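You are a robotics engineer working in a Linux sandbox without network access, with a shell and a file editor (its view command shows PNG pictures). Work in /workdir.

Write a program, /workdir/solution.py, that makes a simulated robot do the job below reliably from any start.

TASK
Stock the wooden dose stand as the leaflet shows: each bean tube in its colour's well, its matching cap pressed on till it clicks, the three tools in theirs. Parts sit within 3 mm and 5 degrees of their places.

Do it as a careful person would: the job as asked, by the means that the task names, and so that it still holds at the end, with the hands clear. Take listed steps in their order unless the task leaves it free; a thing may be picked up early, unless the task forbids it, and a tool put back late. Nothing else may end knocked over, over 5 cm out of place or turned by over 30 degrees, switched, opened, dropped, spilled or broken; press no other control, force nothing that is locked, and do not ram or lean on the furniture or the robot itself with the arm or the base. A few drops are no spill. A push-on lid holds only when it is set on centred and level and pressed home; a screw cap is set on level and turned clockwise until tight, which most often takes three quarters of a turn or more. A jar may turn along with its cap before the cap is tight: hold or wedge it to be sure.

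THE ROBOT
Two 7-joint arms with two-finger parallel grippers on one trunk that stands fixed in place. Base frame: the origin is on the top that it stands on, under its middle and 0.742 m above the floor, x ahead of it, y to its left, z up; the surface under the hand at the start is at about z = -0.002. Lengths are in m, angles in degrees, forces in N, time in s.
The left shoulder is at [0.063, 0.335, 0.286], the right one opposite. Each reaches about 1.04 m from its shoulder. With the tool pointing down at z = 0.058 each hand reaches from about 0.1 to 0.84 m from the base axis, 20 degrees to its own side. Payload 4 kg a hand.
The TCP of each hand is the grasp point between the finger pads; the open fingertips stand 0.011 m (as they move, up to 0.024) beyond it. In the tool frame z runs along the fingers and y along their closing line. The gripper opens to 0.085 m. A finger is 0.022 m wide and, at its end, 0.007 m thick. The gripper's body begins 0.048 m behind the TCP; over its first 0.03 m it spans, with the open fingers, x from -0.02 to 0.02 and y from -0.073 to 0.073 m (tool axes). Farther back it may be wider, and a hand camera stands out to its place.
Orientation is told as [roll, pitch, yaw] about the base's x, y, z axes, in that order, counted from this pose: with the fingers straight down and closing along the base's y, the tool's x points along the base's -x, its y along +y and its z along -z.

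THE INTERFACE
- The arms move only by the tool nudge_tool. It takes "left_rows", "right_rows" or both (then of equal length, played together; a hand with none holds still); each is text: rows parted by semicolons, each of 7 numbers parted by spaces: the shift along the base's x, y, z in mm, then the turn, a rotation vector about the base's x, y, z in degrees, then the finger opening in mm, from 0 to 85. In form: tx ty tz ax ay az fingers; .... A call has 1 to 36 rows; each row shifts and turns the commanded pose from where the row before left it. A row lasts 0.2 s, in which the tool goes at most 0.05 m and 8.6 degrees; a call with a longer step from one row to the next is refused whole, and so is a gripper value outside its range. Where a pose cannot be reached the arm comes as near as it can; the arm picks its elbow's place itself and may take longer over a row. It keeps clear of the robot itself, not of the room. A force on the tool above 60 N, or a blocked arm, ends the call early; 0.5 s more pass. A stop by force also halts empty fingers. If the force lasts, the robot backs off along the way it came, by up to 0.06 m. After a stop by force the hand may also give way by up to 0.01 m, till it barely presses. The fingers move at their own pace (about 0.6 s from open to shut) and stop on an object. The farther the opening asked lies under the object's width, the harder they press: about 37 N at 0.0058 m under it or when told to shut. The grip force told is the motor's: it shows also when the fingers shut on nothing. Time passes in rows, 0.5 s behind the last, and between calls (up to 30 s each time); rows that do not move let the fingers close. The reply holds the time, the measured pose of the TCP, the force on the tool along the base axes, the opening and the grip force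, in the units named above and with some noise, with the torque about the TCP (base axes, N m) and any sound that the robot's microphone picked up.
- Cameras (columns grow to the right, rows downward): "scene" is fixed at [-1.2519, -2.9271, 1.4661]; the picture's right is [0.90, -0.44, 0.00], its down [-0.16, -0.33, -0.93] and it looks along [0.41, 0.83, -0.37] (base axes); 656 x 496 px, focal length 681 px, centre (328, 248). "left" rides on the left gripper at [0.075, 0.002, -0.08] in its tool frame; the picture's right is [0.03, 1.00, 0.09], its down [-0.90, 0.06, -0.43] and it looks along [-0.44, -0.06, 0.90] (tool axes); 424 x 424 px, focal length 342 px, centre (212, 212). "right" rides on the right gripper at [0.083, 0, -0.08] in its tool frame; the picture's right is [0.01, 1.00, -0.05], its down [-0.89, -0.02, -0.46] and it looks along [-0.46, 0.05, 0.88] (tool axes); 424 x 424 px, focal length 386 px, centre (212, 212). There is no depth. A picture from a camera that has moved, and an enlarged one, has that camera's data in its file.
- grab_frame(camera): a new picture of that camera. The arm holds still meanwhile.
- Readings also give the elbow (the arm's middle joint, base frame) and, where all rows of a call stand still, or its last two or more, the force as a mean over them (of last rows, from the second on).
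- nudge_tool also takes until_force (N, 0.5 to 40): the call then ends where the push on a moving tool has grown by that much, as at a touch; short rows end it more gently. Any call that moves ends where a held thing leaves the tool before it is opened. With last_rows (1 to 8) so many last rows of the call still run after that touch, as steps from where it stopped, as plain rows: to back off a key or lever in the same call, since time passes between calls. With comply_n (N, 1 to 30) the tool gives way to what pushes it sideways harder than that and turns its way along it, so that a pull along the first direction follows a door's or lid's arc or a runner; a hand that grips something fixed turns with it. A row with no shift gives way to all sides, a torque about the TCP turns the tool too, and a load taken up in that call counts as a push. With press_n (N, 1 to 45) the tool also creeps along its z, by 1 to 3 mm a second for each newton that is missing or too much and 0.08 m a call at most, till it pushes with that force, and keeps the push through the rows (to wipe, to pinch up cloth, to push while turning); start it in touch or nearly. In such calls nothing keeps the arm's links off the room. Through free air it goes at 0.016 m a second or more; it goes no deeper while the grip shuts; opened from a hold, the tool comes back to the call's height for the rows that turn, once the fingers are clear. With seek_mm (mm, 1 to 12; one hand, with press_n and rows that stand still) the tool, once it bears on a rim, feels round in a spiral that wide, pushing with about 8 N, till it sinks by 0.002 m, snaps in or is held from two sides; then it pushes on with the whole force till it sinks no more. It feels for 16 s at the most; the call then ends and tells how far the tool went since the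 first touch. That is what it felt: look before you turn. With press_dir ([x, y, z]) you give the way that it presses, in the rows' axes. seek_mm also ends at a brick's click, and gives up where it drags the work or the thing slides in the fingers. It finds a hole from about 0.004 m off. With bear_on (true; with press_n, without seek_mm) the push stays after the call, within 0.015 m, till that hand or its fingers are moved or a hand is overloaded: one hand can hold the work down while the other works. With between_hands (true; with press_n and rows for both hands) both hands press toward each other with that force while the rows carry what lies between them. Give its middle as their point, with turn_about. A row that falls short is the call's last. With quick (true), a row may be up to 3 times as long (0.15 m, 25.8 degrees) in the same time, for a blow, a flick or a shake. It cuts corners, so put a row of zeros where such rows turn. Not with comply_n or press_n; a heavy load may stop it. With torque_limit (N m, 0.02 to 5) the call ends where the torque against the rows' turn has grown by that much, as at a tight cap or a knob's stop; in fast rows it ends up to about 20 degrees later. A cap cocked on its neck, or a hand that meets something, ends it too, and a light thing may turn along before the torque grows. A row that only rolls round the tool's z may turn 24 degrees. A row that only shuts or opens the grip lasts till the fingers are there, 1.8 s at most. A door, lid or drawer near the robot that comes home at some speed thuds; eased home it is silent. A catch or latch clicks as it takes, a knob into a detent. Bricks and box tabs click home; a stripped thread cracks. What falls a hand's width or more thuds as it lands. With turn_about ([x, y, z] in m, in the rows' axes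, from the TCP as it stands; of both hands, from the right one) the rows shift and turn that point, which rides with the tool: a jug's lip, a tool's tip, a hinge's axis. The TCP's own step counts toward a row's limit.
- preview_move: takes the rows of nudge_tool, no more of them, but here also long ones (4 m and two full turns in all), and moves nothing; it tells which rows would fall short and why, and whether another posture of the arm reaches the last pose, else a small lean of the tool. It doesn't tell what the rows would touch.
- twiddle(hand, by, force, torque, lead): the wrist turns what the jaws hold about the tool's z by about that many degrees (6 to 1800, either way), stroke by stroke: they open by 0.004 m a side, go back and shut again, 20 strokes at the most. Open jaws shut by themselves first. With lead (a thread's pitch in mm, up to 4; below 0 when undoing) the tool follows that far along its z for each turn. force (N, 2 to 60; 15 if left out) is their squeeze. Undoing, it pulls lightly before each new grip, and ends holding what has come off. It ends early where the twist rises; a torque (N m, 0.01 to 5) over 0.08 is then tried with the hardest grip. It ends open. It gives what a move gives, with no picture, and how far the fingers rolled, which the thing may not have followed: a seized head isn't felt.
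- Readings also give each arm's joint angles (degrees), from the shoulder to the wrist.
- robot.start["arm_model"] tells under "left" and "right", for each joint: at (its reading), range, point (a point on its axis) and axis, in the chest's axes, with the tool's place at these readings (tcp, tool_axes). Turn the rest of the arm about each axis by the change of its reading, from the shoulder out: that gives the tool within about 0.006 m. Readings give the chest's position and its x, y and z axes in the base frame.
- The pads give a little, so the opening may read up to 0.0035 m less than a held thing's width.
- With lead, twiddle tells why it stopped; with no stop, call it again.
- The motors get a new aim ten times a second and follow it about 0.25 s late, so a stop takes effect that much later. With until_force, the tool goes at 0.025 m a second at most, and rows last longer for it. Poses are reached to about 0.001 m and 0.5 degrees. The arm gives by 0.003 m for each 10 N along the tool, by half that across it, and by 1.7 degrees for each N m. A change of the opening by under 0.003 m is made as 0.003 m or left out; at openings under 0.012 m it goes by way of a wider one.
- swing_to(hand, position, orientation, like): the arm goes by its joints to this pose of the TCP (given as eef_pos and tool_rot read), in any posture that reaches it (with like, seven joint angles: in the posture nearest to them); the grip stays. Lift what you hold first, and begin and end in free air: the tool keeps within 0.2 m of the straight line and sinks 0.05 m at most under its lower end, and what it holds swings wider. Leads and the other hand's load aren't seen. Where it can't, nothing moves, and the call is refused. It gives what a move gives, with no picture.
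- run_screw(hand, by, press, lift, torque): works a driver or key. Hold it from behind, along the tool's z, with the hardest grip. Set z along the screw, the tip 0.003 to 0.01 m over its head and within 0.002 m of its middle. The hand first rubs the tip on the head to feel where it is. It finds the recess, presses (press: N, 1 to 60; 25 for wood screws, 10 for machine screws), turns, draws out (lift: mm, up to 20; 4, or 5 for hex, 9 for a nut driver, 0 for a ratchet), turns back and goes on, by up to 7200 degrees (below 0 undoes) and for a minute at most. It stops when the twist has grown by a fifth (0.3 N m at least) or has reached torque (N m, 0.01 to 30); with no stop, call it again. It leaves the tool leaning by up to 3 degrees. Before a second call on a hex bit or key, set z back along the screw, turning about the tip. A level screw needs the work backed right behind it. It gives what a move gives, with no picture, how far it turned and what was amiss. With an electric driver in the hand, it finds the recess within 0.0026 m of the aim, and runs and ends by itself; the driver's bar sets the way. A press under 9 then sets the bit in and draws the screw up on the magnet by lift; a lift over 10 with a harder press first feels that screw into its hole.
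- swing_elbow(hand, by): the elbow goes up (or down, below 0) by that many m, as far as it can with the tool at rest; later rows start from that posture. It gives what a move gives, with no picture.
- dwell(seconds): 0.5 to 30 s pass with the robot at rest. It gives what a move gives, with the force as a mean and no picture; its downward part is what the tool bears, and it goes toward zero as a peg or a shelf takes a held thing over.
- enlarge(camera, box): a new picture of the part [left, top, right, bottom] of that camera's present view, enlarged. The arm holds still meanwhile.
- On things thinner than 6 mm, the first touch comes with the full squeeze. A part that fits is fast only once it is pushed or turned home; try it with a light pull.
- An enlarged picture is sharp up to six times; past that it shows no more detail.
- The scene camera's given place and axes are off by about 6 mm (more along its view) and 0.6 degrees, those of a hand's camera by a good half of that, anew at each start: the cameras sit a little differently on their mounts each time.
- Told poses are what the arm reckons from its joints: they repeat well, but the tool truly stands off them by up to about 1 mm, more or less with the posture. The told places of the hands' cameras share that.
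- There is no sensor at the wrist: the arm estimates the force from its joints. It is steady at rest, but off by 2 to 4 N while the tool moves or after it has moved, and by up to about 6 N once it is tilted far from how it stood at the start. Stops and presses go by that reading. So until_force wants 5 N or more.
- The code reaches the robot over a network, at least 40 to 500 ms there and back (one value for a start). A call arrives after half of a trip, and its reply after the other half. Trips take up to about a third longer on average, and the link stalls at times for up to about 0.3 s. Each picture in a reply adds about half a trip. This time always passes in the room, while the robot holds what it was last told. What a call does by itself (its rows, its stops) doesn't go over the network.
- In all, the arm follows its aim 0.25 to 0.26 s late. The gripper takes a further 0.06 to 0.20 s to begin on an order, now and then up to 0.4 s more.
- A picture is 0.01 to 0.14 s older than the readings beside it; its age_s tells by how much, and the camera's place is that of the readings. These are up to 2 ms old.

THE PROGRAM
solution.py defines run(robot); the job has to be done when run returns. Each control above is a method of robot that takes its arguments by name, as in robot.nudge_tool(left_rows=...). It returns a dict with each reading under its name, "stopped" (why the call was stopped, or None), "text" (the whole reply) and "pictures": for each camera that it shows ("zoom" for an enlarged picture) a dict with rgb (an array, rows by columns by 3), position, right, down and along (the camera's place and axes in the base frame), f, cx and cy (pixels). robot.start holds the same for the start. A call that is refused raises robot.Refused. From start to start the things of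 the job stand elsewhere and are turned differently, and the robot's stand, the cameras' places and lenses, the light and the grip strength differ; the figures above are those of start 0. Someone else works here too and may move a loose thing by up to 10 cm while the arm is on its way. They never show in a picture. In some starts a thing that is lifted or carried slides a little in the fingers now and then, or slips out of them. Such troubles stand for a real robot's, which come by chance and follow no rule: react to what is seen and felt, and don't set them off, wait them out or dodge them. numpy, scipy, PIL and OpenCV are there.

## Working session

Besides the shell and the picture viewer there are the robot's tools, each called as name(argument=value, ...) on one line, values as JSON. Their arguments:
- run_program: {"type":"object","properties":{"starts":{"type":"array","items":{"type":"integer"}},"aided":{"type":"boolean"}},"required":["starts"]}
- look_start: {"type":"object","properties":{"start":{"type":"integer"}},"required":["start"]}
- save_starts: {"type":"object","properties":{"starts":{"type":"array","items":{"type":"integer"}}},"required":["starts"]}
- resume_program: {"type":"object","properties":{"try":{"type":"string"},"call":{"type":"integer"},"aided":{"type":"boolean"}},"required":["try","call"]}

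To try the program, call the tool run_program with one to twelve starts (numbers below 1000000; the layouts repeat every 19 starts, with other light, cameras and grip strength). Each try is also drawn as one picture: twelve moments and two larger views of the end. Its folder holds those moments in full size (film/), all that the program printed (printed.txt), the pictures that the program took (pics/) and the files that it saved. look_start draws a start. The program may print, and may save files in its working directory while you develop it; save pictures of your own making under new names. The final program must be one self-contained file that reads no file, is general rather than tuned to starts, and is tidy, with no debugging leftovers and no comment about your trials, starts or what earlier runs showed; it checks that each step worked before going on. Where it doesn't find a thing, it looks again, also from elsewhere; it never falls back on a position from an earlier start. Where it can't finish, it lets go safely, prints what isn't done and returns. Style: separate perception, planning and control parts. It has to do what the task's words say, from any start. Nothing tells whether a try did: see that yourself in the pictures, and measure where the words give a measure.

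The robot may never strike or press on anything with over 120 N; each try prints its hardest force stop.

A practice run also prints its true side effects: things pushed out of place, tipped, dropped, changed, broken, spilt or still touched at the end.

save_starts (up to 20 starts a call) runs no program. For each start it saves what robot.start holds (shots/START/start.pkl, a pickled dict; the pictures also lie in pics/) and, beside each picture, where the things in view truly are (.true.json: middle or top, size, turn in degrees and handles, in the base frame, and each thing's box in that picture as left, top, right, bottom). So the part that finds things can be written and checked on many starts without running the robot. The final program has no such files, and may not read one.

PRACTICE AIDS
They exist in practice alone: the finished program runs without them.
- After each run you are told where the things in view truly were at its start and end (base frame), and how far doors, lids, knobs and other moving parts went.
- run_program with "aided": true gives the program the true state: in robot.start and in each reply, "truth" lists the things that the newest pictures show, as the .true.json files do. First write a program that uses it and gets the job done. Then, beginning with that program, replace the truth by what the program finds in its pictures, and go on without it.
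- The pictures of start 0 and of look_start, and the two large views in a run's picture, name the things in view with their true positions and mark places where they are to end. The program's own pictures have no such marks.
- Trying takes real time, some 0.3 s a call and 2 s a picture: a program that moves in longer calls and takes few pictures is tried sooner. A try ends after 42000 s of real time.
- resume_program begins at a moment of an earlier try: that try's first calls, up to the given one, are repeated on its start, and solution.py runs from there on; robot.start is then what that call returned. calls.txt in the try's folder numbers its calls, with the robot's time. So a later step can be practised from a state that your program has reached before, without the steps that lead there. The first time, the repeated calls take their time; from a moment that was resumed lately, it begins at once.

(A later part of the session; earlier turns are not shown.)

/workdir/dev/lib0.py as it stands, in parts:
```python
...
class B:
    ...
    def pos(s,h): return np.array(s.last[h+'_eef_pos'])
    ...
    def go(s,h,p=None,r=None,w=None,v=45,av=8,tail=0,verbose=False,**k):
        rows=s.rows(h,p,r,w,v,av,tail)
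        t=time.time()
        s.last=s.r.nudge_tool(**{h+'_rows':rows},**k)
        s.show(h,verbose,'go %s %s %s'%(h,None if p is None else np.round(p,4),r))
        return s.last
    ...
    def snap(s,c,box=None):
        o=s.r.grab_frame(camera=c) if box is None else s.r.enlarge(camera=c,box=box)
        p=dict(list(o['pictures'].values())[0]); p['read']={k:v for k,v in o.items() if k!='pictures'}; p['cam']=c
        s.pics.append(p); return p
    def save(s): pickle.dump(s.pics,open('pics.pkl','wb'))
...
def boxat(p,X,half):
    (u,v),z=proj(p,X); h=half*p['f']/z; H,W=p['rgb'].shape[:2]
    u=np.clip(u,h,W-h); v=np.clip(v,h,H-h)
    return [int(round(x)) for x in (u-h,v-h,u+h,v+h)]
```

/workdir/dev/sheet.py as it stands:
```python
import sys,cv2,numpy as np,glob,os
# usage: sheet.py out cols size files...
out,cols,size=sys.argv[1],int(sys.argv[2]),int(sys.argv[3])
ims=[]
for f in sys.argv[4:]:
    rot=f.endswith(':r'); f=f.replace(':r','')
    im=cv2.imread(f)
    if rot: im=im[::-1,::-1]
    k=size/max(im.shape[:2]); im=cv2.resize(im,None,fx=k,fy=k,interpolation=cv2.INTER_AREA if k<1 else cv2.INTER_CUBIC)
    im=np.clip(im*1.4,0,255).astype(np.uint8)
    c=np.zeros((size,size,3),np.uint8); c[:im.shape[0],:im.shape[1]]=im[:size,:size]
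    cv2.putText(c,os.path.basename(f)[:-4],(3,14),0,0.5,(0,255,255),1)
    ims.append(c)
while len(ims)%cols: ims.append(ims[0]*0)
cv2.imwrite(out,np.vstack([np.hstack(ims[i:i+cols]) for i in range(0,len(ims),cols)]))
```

View /workdir/dev/s.png

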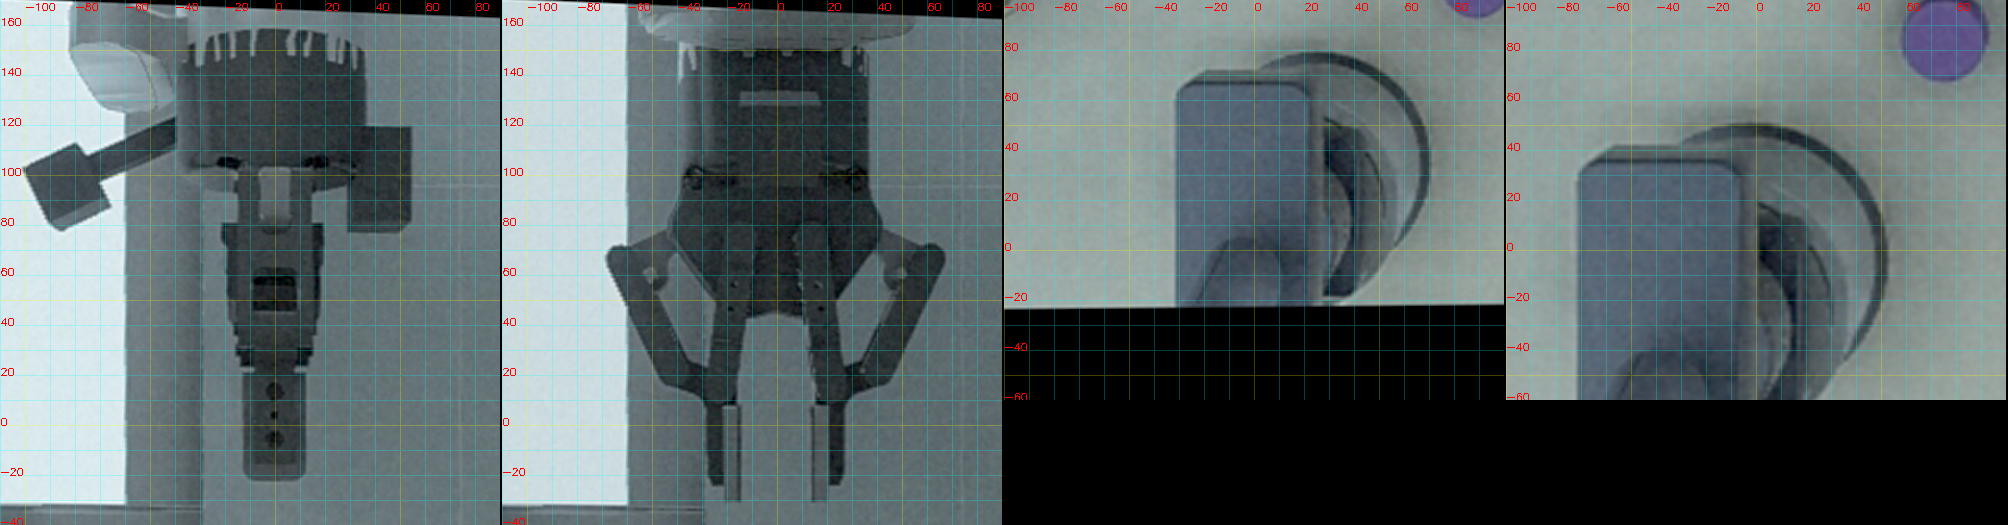

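```bash
cd /workdir
cat dev/lib0.py > solution.py; cat >> solution.py <<'E'
import sys
def tr(b,name,near):
    t=[x for x in b.last['truth'] if x['name']==name]
    x=min(t,key=lambda x:np.hypot(x['centre'][0]-near[0],x['centre'][1]-near[1])); print('      TRUE',{k:v for k,v in x.items() if k not in('box','name')})
def run(robot):
    sys.stdout=open('log.txt','w',buffering=1)
    b=B(robot); h='right'; r=[0,0,-90]
    b.go('left',[0.3,0.25,0.3],[0,0,90]);b.go('left',[0.3,0.25,0.3],[0,0,180]);b.go('left',[0.3,0.25,0.25],[0,-25,270])
    b.go(h,[0.407,0.047,0.2],r,w=45); b.go(h,[0.407,0.047,0.095],r,v=30,tail=1)
    b.go(h,None,None,w=20); b.go(h,[0.407,0.047,0.23],r); p=b.snap(h); b.snap(h,boxat(p,b.pos(h)-[0,0,0.03],0.05)); tr(b,'bean tube',b.pos(h))
    W=np.array([0.3367,-0.1466])
    r=[0,0,-20]
    for dx in (0.004,0.003,0.002,-0.002,0.001,0):
        b.go(h,[W[0]+dx,W[1],0.23 if dx==0.004 else 0.145],r); b.go(h,[W[0]+dx,W[1],0.145],r,tail=1)
        if dx==0:
            p=b.snap(h); b.snap(h,boxat(p,[*W,0.05],0.05)); q=b.snap('left'); b.snap('left',boxat(q,[*W,0.09],0.07))
        b.go(h,[W[0]+dx,W[1],0.095],r,v=4,until_force=8); tr(b,'bean tube',W)
    b.go(h,None,None,w=40); b.go(h,[*W,0.17],r); tr(b,'bean tube',W)
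    p=b.snap(h); b.snap(h,boxat(p,[*W,0.08],0.04))
    r=[0,0,-70]
    b.go(h,[0.348,-0.235,0.17],r,w=50); b.go(h,[0.348,-0.235,0.026],r,v=30,tail=1)
    b.go(h,None,None,w=0); b.go(h,[0.348,-0.235,0.17],r); tr(b,'tube cap',b.pos(h))
    for dx in (0.005,0.0035,0.002,0):
        b.go(h,[W[0]+dx,W[1],0.16],r); b.go(h,[W[0]+dx,W[1],0.148],r,tail=1)
        if dx in(0.002,0.005):
            p=b.snap(h); b.snap(h,boxat(p,[*W,0.11],0.04)); q=b.snap('left'); b.snap('left',boxat(q,[*W,0.11],0.04))
        b.go(h,[W[0]+dx,W[1],0.11],r,v=3,until_force=8); tr(b,'tube cap',W);tr(b,'bean tube',W)
    for i in range(7):
        b.go(h,b.pos(h)-[0,0,0.002],None,tail=2); tr(b,'tube cap',W)
        if b.last[h+'_contact_force'][2]>45: break
    b.go(h,None,None,w=45); b.go(h,[*W,0.17],r); tr(b,'tube cap',W)
    p=b.snap(h); b.snap(h,boxat(p,[*W,0.1],0.04)); b.snap('left',boxat(q,[*W,0.11],0.04))
    b.save()
E
```

```text
(no output)
```

run_program(starts=[0], aided=true)

```text
start 0: the program ran to its end; ended at 80 s after 71 calls; force stops 0; side effects: none; picture: runs/007_start0/film.png
truly, at the start (base frame, m): bean tube middle [0.084, 0.156, 0.049], turned -40.0 degrees; bean tube middle [0.433, 0.103, 0.049], turned -127.0 degrees; bean tube middle [0.144, 0.103, 0.049], turned -107.0 degrees; bean tube middle [0.337, 0.326, 0.049], turned -142.0 degrees; bean tube middle [0.407, 0.047, 0.049], turned 66.0 degrees; bean tube middle [0.401, 0.341, 0.049], turned -41.0 degrees; bean tube middle [0.15, 0.225, 0.049], turned -94.0 degrees; bean mister middle [0.366, 0.229, 0.044], turned -144.0 degrees; grinder brush middle [0.469, 0.169, 0.057], turned -82.0 degrees; dosing funnel middle [0.586, 0.17, 0.022], turned -14.0 degrees; tube cap middle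 [0.198, 0.021, 0.007], turned -38.0 degrees; tube cap middle [0.287, -0.25, 0.007], turned 60.0 degrees; tube cap middle [0.348, -0.235, 0.007], turned 13.0 degrees; tube cap middle [0.091, -0.079, 0.007], turned 115.0 degrees; tube cap middle [0.288, -0.322, 0.007], turned -112.0 degrees; dose stand middle [0.305, -0.037, 0.019], turned -90.0 degrees
truly, at the end (base frame, m): bean tube middle [0.084, 0.156, 0.049], turned -40.0 degrees; bean tube middle [0.433, 0.103, 0.049], turned -127.0 degrees; bean tube middle [0.144, 0.103, 0.049], turned -107.0 degrees; bean tube middle [0.337, 0.326, 0.049], turned -142.0 degrees; bean tube middle [0.339, -0.147, 0.061], turned 137.0 degrees; bean tube middle [0.401, 0.341, 0.049], turned -41.0 degrees; bean tube middle [0.15, 0.225, 0.049], turned -94.0 degrees; bean mister middle [0.366, 0.229, 0.044], turned -144.0 degrees; tube cap middle [0.363, -0.341, 0.007], turned -143.0 degrees; tube cap middle [0.198, 0.021, 0.007], turned -38.0 degrees; tube cap middle [0.178, -0.078, 0.007], turned -97.0 degrees; tube cap middle [0.287, -0.25, 0.007], turned 60.0 degrees; tube cap middle [0.364, -0.243, 0.007], turned 30.0 degrees; tube cap middle [0.091, -0.079, 0.007], turned 115.0 degrees; tube cap middle [0.288, -0.322, 0.007], turned -112.0 degrees; dose stand middle [0.303, -0.037, 0.019], turned -91.0 degrees
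```

```bash
cd /workdir; R=$(ls -d runs/* | tail -1); cut -c1-420 $R/log.txt | grep -v '^    \["[a-z]* joints allow[^"]*"\]$' | sed -E 's/\[([-0-9.]+, ){6}[-0-9.]+\]//; s/"[a-z]* joints allow[^"]*"//' | tail -n +4; rm dev/s.png; python3 dev/sheet.py dev/s.png 5 380 $(ls $R/pics/*zoom.png | sed 's/$/:r/')
```

```text
    [, 'the left forearm leant on something, up to 42 N', 'hardest press of base, trunk or arm so far: 41 N', 'stops so far: 1', 'stopped in row 12 (left hand): the arm was blocked (forearm on something outside); the commanded pose is now the measured one']
go right [0.407 0.047 0.2  ] [0, 0, -90] -> 11.7 [0.4073, 0.046, 0.1992] [-0.1, -0.1, -90.0] F [-1.3, -1.1, 0.0] w 0.0452 0.0  None []
    [, 'hardest press of base, trunk or arm so far: 41 N', 'stops so far: 1']
go right [0.407 0.047 0.095] [0, 0, -90] -> 13.2 [0.4071, 0.0469, 0.0956] [0.0, 0.0, -89.8] F [0.1, -0.7, 1.0] w 0.0452 0.2  None []
    [, 'hardest press of base, trunk or arm so far: 41 N', 'stops so far: 1']
go right None None -> 15.1 [0.4071, 0.047, 0.0958] [0.0, 0.0, -90.3] F [-0.3, -0.1, 1.7] w 0.0269 35.7  None []
    [, 'hardest press of base, trunk or arm so far: 41 N', 'stops so far: 1']
go right [0.407 0.047 0.23 ] [0, 0, -90] -> 16.4 [0.4076, 0.0472, 0.2304] [0.0, 0.3, -89.8] F [-0.7, -1.5, 0.5] w 0.0269 36.1  None []
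    [, 'hardest press of base, trunk or arm so far: 41 N', 'stops so far: 1']
      TRUE {'centre': [0.407, 0.047, 0.183], 'size': [0.027, 0.027, 0.101], 'yaw': 67.0, 'tilt': 0, 'foot_top_z': [0.133, 0.234]}
go right [ 0.3407 -0.1466  0.23  ] [0, 0, -20] -> 18.9 [0.3403, -0.1458, 0.2295] [-0.1, -0.1, -19.9] F [0.1, 0.2, 1.0] w 0.0269 35.7  None []
    [, 'hardest press of base, trunk or arm so far: 41 N', 'stops so far: 1']
go right [ 0.3407 -0.1466  0.145 ] [0, 0, -20] -> 20.0 [0.3403, -0.1473, 0.1455] [0.4, -0.1, -20.0] F [0.1, 0.1, -1.0] w 0.0269 35.9  None []
    [, 'hardest press of base, trunk or arm so far: 41 N', 'stops so far: 1']
go right [ 0.3407 -0.1466  0.095 ] [0, 0, -20] -> 23.1 [0.3412, -0.1465, 0.1087] [0.0, -0.1, -20.0] F [1.8, -0.1, 1.3] w 0.0269 35.8  stopped in row 12 (right hand): the force on the tool changed by as much as was asked; the commanded pose now lies on the row's line, as far along as the tool got []
    [, 'hardest press of base, trunk or arm so far: 41 N', 'stops so far: 1', "stopped in row 12 (right hand): the force on the tool changed by as much as was asked; the commanded pose now lies on the row's line, as far along as the tool got"]
      TRUE {'centre': [0.342, -0.146, 0.061], 'size': [0.027, 0.027, 0.101], 'yaw': 136.0, 'tilt': 0, 'foot_top_z': [0.011, 0.112]}
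go right [ 0.3397 -0.1466  0.145 ] [0, 0, -20] -> 24.0 [0.339, -0.1467, 0.1453] [-0.2, 0.4, -20.0] F [1.7, -1.0, 0.4] w 0.0269 35.7  None []
    [, 'hardest press of base, trunk or arm so far: 41 N', 'stops so far: 1']
go right [ 0.3397 -0.1466  0.145 ] [0, 0, -20] -> 25.0 [0.3396, -0.1461, 0.1445] [0.1, -0.2, -20.1] F [-1.7, 0.4, 0.0] w 0.0269 35.8  None []
    [, 'hardest press of base, trunk or arm so far: 41 N', 'stops so far: 1']
go right [ 0.3397 -0.1466  0.095 ] [0, 0, -20] -> 27.9 [0.3406, -0.1463, 0.1087] [0.1, -0.2, -20.1] F [0.1, -1.4, 0.1] w 0.0269 36.0  stopped in row 12 (right hand): the force on the tool changed by as much as was asked; the commanded pose now lies on the row's line, as far along as the tool got []
    [, 'hardest press of base, trunk or arm so far: 41 N', 'stops so far: 1', "stopped in row 12 (right hand): the force on the tool changed by as much as was asked; the commanded pose now lies on the row's line, as far along as the tool got"]
      TRUE {'centre': [0.341, -0.146, 0.061], 'size': [0.027, 0.027, 0.101], 'yaw': 136.0, 'tilt': 1, 'foot_top_z': [0.011, 0.112]}
go right [ 0.3387 -0.1466  0.145 ] [0, 0, -20] -> 28.7 [0.3377, -0.1466, 0.1452] [0.1, 0.1, -19.9] F [-0.1, -0.4, -0.5] w 0.0269 35.5  None []
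    [, 'hardest press of base, trunk or arm so far: 41 N', 'stops so far: 1']
go right [ 0.3387 -0.1466  0.145 ] [0, 0, -20] -> 29.6 [0.3393, -0.1462, 0.1451] [-0.4, 0.1, -19.8] F [0.3, 1.0, 0.0] w 0.0269 35.3  None []
    [, 'hardest press of base, trunk or arm so far: 41 N', 'stops so far: 1']
go right [ 0.3387 -0.1466  0.095 ] [0, 0, -20] -> 32.5 [0.3393, -0.1462, 0.1089] [0.1, -0.6, -19.8] F [1.3, -2.0, 1.6] w 0.0269 36.1  stopped in row 11 (right hand): the force on the tool changed by as much as was asked; the commanded pose now lies on the row's line, as far along as the tool got []
    [, 'hardest press of base, trunk or arm so far: 41 N', 'stops so far: 1', "stopped in row 11 (right hand): the force on the tool changed by as much as was asked; the commanded pose now lies on the row's line, as far along as the tool got"]
      TRUE {'centre': [0.34, -0.147, 0.061], 'size': [0.027, 0.027, 0.101], 'yaw': 137.0, 'tilt': 1, 'foot_top_z': [0.011, 0.112]}
go right [ 0.3347 -0.1466  0.145 ] [0, 0, -20] -> 33.4 [0.3342, -0.1465, 0.1453] [0.0, 0.6, -20.2] F [-1.2, -0.8, 0.1] w 0.0269 35.6  None []
    [, 'hardest press of base, trunk or arm so far: 41 N', 'stops so far: 1']
go right [ 0.3347 -0.1466  0.145 ] [0, 0, -20] -> 34.3 [0.3348, -0.1471, 0.1447] [0.0, 0.0, -20.2] F [-1.2, -1.0, -0.1] w 0.0269 35.5  None []
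    [, 'hardest press of base, trunk or arm so far: 41 N', 'stops so far: 1']
go right [ 0.3347 -0.1466  0.095 ] [0, 0, -20] -> 35.7 [0.3351, -0.1469, 0.1372] [-0.1, 0.1, -20.2] F [0.0, -1.0, 1.3] w 0.0269 35.2  stopped in row 4 (right hand): the force on the tool changed by as much as was asked; the commanded pose now lies on the row's line, as far along as the tool got []
    [, 'hardest press of base, trunk or arm so far: 41 N', 'stops so far: 1', "stopped in row 4 (right hand): the force on the tool changed by as much as was asked; the commanded pose now lies on the row's line, as far along as the tool got"]
      TRUE {'centre': [0.336, -0.147, 0.09], 'size': [0.027, 0.027, 0.101], 'yaw': 136.0, 'tilt': 1, 'foot_top_z': [0.04, 0.141]}
go right [ 0.3377 -0.1466  0.145 ] [0, 0, -20] -> 36.5 [0.3377, -0.1466, 0.1453] [0.1, 0.0, -19.8] F [-1.0, -0.9, 0.3] w 0.0269 36.2  None []
    [, 'hardest press of base, trunk or arm so far: 41 N', 'stops so far: 1']
go right [ 0.3377 -0.1466  0.145 ] [0, 0, -20] -> 37.4 [0.3379, -0.1466, 0.1451] [0.1, 0.0, -19.8] F [-1.2, -1.9, 0.5] w 0.0269 35.8  None []
    [, 'hardest press of base, trunk or arm so far: 41 N', 'stops so far: 1']
go right [ 0.3377 -0.1466  0.095 ] [0, 0, -20] -> 40.3 [0.3384, -0.1466, 0.1086] [0.1, -0.1, -19.8] F [1.4, 0.1, 1.6] w 0.0269 35.9  stopped in row 12 (right hand): the force on the tool changed by as much as was asked; the commanded pose now lies on the row's line, as far along as the tool got []
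    [, 'hardest press of base, trunk or arm so far: 41 N', 'stops so far: 1', "stopped in row 12 (right hand): the force on the tool changed by as much as was asked; the commanded pose now lies on the row's line, as far along as the tool got"]
      TRUE {'centre': [0.339, -0.147, 0.061], 'size': [0.027, 0.027, 0.101], 'yaw': 137.0, 'tilt': 1, 'foot_top_z': [0.011, 0.112]}
go right [ 0.3367 -0.1466  0.145 ] [0, 0, -20] -> 41.1 [0.3361, -0.1469, 0.1456] [-0.3, 0.0, -20.3] F [-1.0, 0.2, 0.5] w 0.0269 35.7  None []
    [, 'hardest press of base, trunk or arm so far: 41 N', 'stops so far: 1']
go right [ 0.3367 -0.1466  0.145 ] [0, 0, -20] -> 42.2 [0.3362, -0.1461, 0.1442] [0.1, -0.1, -19.8] F [-1.0, 0.5, 1.7] w 0.0269 35.8  None []
    [, 'hardest press of base, trunk or arm so far: 41 N', 'stops so far: 1']
go right [ 0.3367 -0.1466  0.095 ] [0, 0, -20] -> 45.5 [0.3374, -0.1464, 0.1086] [0.1, -0.1, -19.8] F [0.8, -0.6, 1.4] w 0.0269 35.7  stopped in row 12 (right hand): the force on the tool changed by as much as was asked; the commanded pose now lies on the row's line, as far along as the tool got []
    [, 'hardest press of base, trunk or arm so far: 41 N', 'stops so far: 1', "stopped in row 12 (right hand): the force on the tool changed by as much as was asked; the commanded pose now lies on the row's line, as far along as the tool got"]
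      TRUE {'centre': [0.338, -0.147, 0.061], 'size': [0.027, 0.027, 0.101], 'yaw': 137.0, 'tilt': 1, 'foot_top_z': [0.011, 0.112]}
go right None None -> 46.5 [0.3366, -0.1461, 0.1085] [0.1, -0.1, -19.8] F [0.4, -0.5, 0.3] w 0.0405 0.0  None []
    [, 'hardest press of base, trunk or arm so far: 41 N', 'stops so far: 1']
go right [ 0.3367 -0.1466  0.17  ] [0, 0, -20] -> 47.5 [0.3368, -0.1467, 0.1711] [0.1, -0.1, -20.3] F [-0.1, -0.3, -0.6] w 0.0405 0.0  None []
    [, 'hardest press of base, trunk or arm so far: 41 N', 'stops so far: 1']
      TRUE {'centre': [0.34, -0.147, 0.061], 'size': [0.027, 0.027, 0.101], 'yaw': 137.0, 'tilt': 0, 'foot_top_z': [0.011, 0.111]}
go right [ 0.348 -0.235  0.17 ] [0, 0, -70] -> 49.5 [0.3476, -0.2352, 0.1689] [-0.1, 0.3, -69.9] F [-1.0, 1.1, 0.2] w 0.0503 0.1  None []
    [, 'hardest press of base, trunk or arm so far: 41 N', 'stops so far: 1']
go right [ 0.348 -0.235  0.026] [0, 0, -70] -> 51.3 [0.352, -0.2341, 0.0291] [0.7, -0.3, -69.9] F [2.1, 0.1, 8.6] w 0.0524 2.7  None []
    [, 'hardest press of base, trunk or arm so far: 41 N', 'stops so far: 1']
go right None None -> 52.7 [0.3503, -0.2343, 0.0307] [0.2, -0.5, -70.0] F [0.4, -1.6, 15.6] w 0.0184 29.0  None []
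    [, 'hardest press of base, trunk or arm so far: 41 N', 'stops so far: 1']
go right [ 0.348 -0.235  0.17 ] [0, 0, -70] -> 53.7 [0.3471, -0.2353, 0.096] [-0.2, 0.1, -70.1] F [-1.6, -0.5, -0.1] w 0.0 28.1  stopped in row 3 (right hand): the held thing left the tool; the commanded pose is now the measured one []
    [, 'hardest press of base, trunk or arm so far: 41 N', 'stops so far: 1', 'stopped in row 3 (right hand): the held thing left the tool; the commanded pose is now the measured one']
      TRUE {'centre': [0.364, -0.243, 0.007], 'size': [0.033, 0.033, 0.016], 'yaw': 30.0, 'tilt': 0, 'foot_top_z': [-0.002, 0.015]}
go right [ 0.3417 -0.1466  0.16  ] [0, 0, -70] -> 55.0 [0.3414, -0.1461, 0.1602] [-0.1, 0.0, -70.0] F [0.0, -1.4, 0.6] w 0.0 28.5  None []
    [, 'hardest press of base, trunk or arm so far: 41 N', 'stops so far: 1']
go right [ 0.3417 -0.1466  0.148 ] [0, 0, -70] -> 55.9 [0.3412, -0.147, 0.1482] [-0.1, 0.0, -70.1] F [-0.9, -0.8, 1.5] w 0.0 28.2  None []
    [, 'hardest press of base, trunk or arm so far: 41 N', 'stops so far: 1']
go right [ 0.3417 -0.1466  0.11  ] [0, 0, -70] -> 58.2 [0.3421, -0.1468, 0.1348] [-0.1, 0.0, -70.1] F [-0.3, -2.0, 5.6] w 0.0 28.2  stopped in row 7 (right hand): the force on the tool changed by as much as was asked; the commanded pose now lies on the row's line, as far along as the tool got []
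    [, 'hardest press of base, trunk or arm so far: 41 N', 'stops so far: 1', "stopped in row 7 (right hand): the force on the tool changed by as much as was asked; the commanded pose now lies on the row's line, as far along as the tool got"]
      TRUE {'centre': [0.364, -0.243, 0.007], 'size': [0.033, 0.033, 0.016], 'yaw': 30.0, 'tilt': 0, 'foot_top_z': [-0.002, 0.015]}
      TRUE {'centre': [0.34, -0.147, 0.061], 'size': [0.027, 0.027, 0.101], 'yaw': 137.0, 'tilt': 0, 'foot_top_z': [0.011, 0.111]}
go right [ 0.3402 -0.1466  0.16  ] [0, 0, -70] -> 59.0 [0.3396, -0.1466, 0.1598] [0.2, 0.1, -69.6] F [1.1, -0.9, -0.1] w 0.0 28.0  None []
    [, 'hardest press of base, trunk or arm so far: 41 N', 'stops so far: 1']
go right [ 0.3402 -0.1466  0.148 ] [0, 0, -70] -> 59.9 [0.3402, -0.1467, 0.1482] [0.2, 0.1, -70.1] F [0.8, -0.5, 0.9] w 0.0 27.4  None []
    [, 'hardest press of base, trunk or arm so far: 41 N', 'stops so far: 1']
go right [ 0.3402 -0.1466  0.11  ] [0, 0, -70] -> 61.9 [0.3403, -0.147, 0.1345] [0.1, -0.1, -70.1] F [0.7, 0.6, 0.6] w 0.0 28.3  stopped in row 7 (right hand): the force on the tool changed by as much as was asked; the commanded pose now lies on the row's line, as far along as the tool got []
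    [, 'hardest press of base, trunk or arm so far: 41 N', 'stops so far: 1', "stopped in row 7 (right hand): the force on the tool changed by as much as was asked; the commanded pose now lies on the row's line, as far along as the tool got"]
      TRUE {'centre': [0.364, -0.243, 0.007], 'size': [0.033, 0.033, 0.016], 'yaw': 30.0, 'tilt': 0, 'foot_top_z': [-0.002, 0.015]}
      TRUE {'centre': [0.339, -0.147, 0.061], 'size': [0.027, 0.027, 0.101], 'yaw': 137.0, 'tilt': 0, 'foot_top_z': [0.011, 0.111]}
go right [ 0.3387 -0.1466  0.16  ] [0, 0, -70] -> 62.7 [0.3383, -0.1466, 0.1608] [0.3, -0.1, -70.1] F [0.6, -0.8, -0.6] w 0.0 28.5  None []
    [, 'hardest press of base, trunk or arm so far: 41 N', 'stops so far: 1']
go right [ 0.3387 -0.1466  0.148 ] [0, 0, -70] -> 63.6 [0.3395, -0.1462, 0.1476] [-0.5, -0.1, -70.1] F [0.3, 0.3, 0.1] w 0.0 28.4  None []
    [, 'hardest press of base, trunk or arm so far: 41 N', 'stops so far: 1']
go right [ 0.3387 -0.1466  0.11  ] [0, 0, -70] -> 65.8 [0.3388, -0.1457, 0.1346] [-0.5, -0.1, -70.1] F [-1.3, -0.6, 1.5] w 0.0 28.3  stopped in row 6 (right hand): the force on the tool changed by as much as was asked; the commanded pose now lies on the row's line, as far along as the tool got []
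    [, 'hardest press of base, trunk or arm so far: 41 N', 'stops so far: 1', "stopped in row 6 (right hand): the force on the tool changed by as much as was asked; the commanded pose now lies on the row's line, as far along as the tool got"]
      TRUE {'centre': [0.364, -0.243, 0.007], 'size': [0.033, 0.033, 0.016], 'yaw': 30.0, 'tilt': 0, 'foot_top_z': [-0.002, 0.015]}
      TRUE {'centre': [0.339, -0.147, 0.061], 'size': [0.027, 0.027, 0.101], 'yaw': 137.0, 'tilt': 0, 'foot_top_z': [0.011, 0.111]}
go right [ 0.3367 -0.1466  0.16  ] [0, 0, -70] -> 66.5 [0.3366, -0.1475, 0.1597] [0.4, 0.1, -70.1] F [-1.1, 1.8, 1.2] w 0.0 27.8  None []
    [, 'hardest press of base, trunk or arm so far: 41 N', 'stops so far: 1']
go right [ 0.3367 -0.1466  0.148 ] [0, 0, -70] -> 67.4 [0.3366, -0.1465, 0.1487] [-0.2, 0.1, -69.7] F [-0.8, 0.2, 1.6] w 0.0 28.3  None []
    [, 'hardest press of base, trunk or arm so far: 41 N', 'stops so far: 1']
go right [ 0.3367 -0.1466  0.11  ] [0, 0, -70] -> 69.5 [0.3366, -0.1465, 0.1345] [-0.2, 0.1, -69.7] F [-0.7, 1.5, 1.8] w 0.0 28.1  stopped in row 7 (right hand): the force on the tool changed by as much as was asked; the commanded pose now lies on the row's line, as far along as the tool got []
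    [, 'hardest press of base, trunk or arm so far: 41 N', 'stops so far: 1', "stopped in row 7 (right hand): the force on the tool changed by as much as was asked; the commanded pose now lies on the row's line, as far along as the tool got"]
      TRUE {'centre': [0.364, -0.243, 0.007], 'size': [0.033, 0.033, 0.016], 'yaw': 30.0, 'tilt': 0, 'foot_top_z': [-0.002, 0.015]}
      TRUE {'centre': [0.339, -0.147, 0.061], 'size': [0.027, 0.027, 0.101], 'yaw': 137.0, 'tilt': 0, 'foot_top_z': [0.011, 0.111]}
go right [ 0.3366 -0.1465  0.1325] None -> 70.6 [0.3368, -0.1464, 0.1345] [-0.1, 0.1, -69.7] F [-1.3, 0.9, 6.3] w 0.0 26.9  None []
    [, 'hardest press of base, trunk or arm so far: 41 N', 'stops so far: 1']
      TRUE {'centre': [0.364, -0.243, 0.007], 'size': [0.033, 0.033, 0.016], 'yaw': 30.0, 'tilt': 0, 'foot_top_z': [-0.002, 0.015]}
go right [ 0.3368 -0.1464  0.1325] None -> 71.7 [0.3373, -0.1462, 0.1345] [0.0, 0.1, -69.7] F [-1.4, 0.3, 11.2] w 0.0 26.8  None []
    [, 'hardest press of base, trunk or arm so far: 41 N', 'stops so far: 1']
      TRUE {'centre': [0.364, -0.243, 0.007], 'size': [0.033, 0.033, 0.016], 'yaw': 30.0, 'tilt': 0, 'foot_top_z': [-0.002, 0.015]}
go right [ 0.3373 -0.1462  0.1325] None -> 72.9 [0.3377, -0.146, 0.1346] [0.0, 0.0, -69.7] F [-1.5, -1.9, 15.3] w 0.0 26.8  None []
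    [, 'hardest press of base, trunk or arm so far: 41 N', 'stops so far: 1']
      TRUE {'centre': [0.364, -0.243, 0.007], 'size': [0.033, 0.033, 0.016], 'yaw': 30.0, 'tilt': 0, 'foot_top_z': [-0.002, 0.015]}
go right [ 0.3377 -0.146   0.1326] None -> 74.0 [0.3377, -0.146, 0.1346] [0.1, 0.0, -69.7] F [-1.9, -2.3, 20.0] w 0.0 26.8  None []
    [, 'hardest press of base, trunk or arm so far: 41 N', 'stops so far: 1']
      TRUE {'centre': [0.364, -0.243, 0.007], 'size': [0.033, 0.033, 0.016], 'yaw': 30.0, 'tilt': 0, 'foot_top_z': [-0.002, 0.015]}
go right [ 0.3377 -0.146   0.1326] None -> 75.2 [0.338, -0.1456, 0.1347] [0.2, 0.0, -69.7] F [-2.5, -2.4, 24.1] w 0.0 26.8  None []
    [, 'hardest press of base, trunk or arm so far: 41 N', 'stops so far: 1']
      TRUE {'centre': [0.364, -0.243, 0.007], 'size': [0.033, 0.033, 0.016], 'yaw': 30.0, 'tilt': 0, 'foot_top_z': [-0.002, 0.015]}
go right [ 0.338  -0.1456  0.1327] None -> 76.3 [0.3385, -0.1456, 0.1347] [0.2, 0.0, -69.7] F [-3.8, -2.7, 28.7] w 0.0 26.8  None []
    [, 'hardest press of base, trunk or arm so far: 41 N', 'stops so far: 1']
      TRUE {'centre': [0.364, -0.243, 0.007], 'size': [0.033, 0.033, 0.016], 'yaw': 30.0, 'tilt': 0, 'foot_top_z': [-0.002, 0.015]}
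go right [ 0.3385 -0.1456  0.1327] None -> 77.5 [0.3383, -0.1454, 0.1347] [0.3, 0.0, -69.7] F [-4.3, -2.9, 33.4] w 0.0 27.5  None []
    [, 'hardest press of base, trunk or arm so far: 41 N', 'stops so far: 1']
      TRUE {'centre': [0.364, -0.243, 0.007], 'size': [0.033, 0.033, 0.016], 'yaw': 30.0, 'tilt': 0, 'foot_top_z': [-0.002, 0.015]}
go right None None -> 79.2 [0.3388, -0.1454, 0.1339] [0.3, 0.0, -69.7] F [0.0, -0.7, -0.6] w 0.0452 0.1  None []
    [, 'the left forearm leant on something, up to 4 N', 'hardest press of base, trunk or arm so far: 41 N', 'stops so far: 1']
go right [ 0.3367 -0.1466  0.17  ] [0, 0, -70] -> 79.9 [0.3344, -0.1476, 0.1571] [-0.3, 0.1, -70.2] F [-0.2, 2.1, -0.9] w 0.0452 0.0  None []
    [, 'hardest press of base, trunk or arm so far: 41 N', 'stops so far: 1']
      TRUE {'centre': [0.364, -0.243, 0.007], 'size': [0.033, 0.033, 0.016], 'yaw': 30.0, 'tilt': 0, 'foot_top_z': [-0.002, 0.015]}
```

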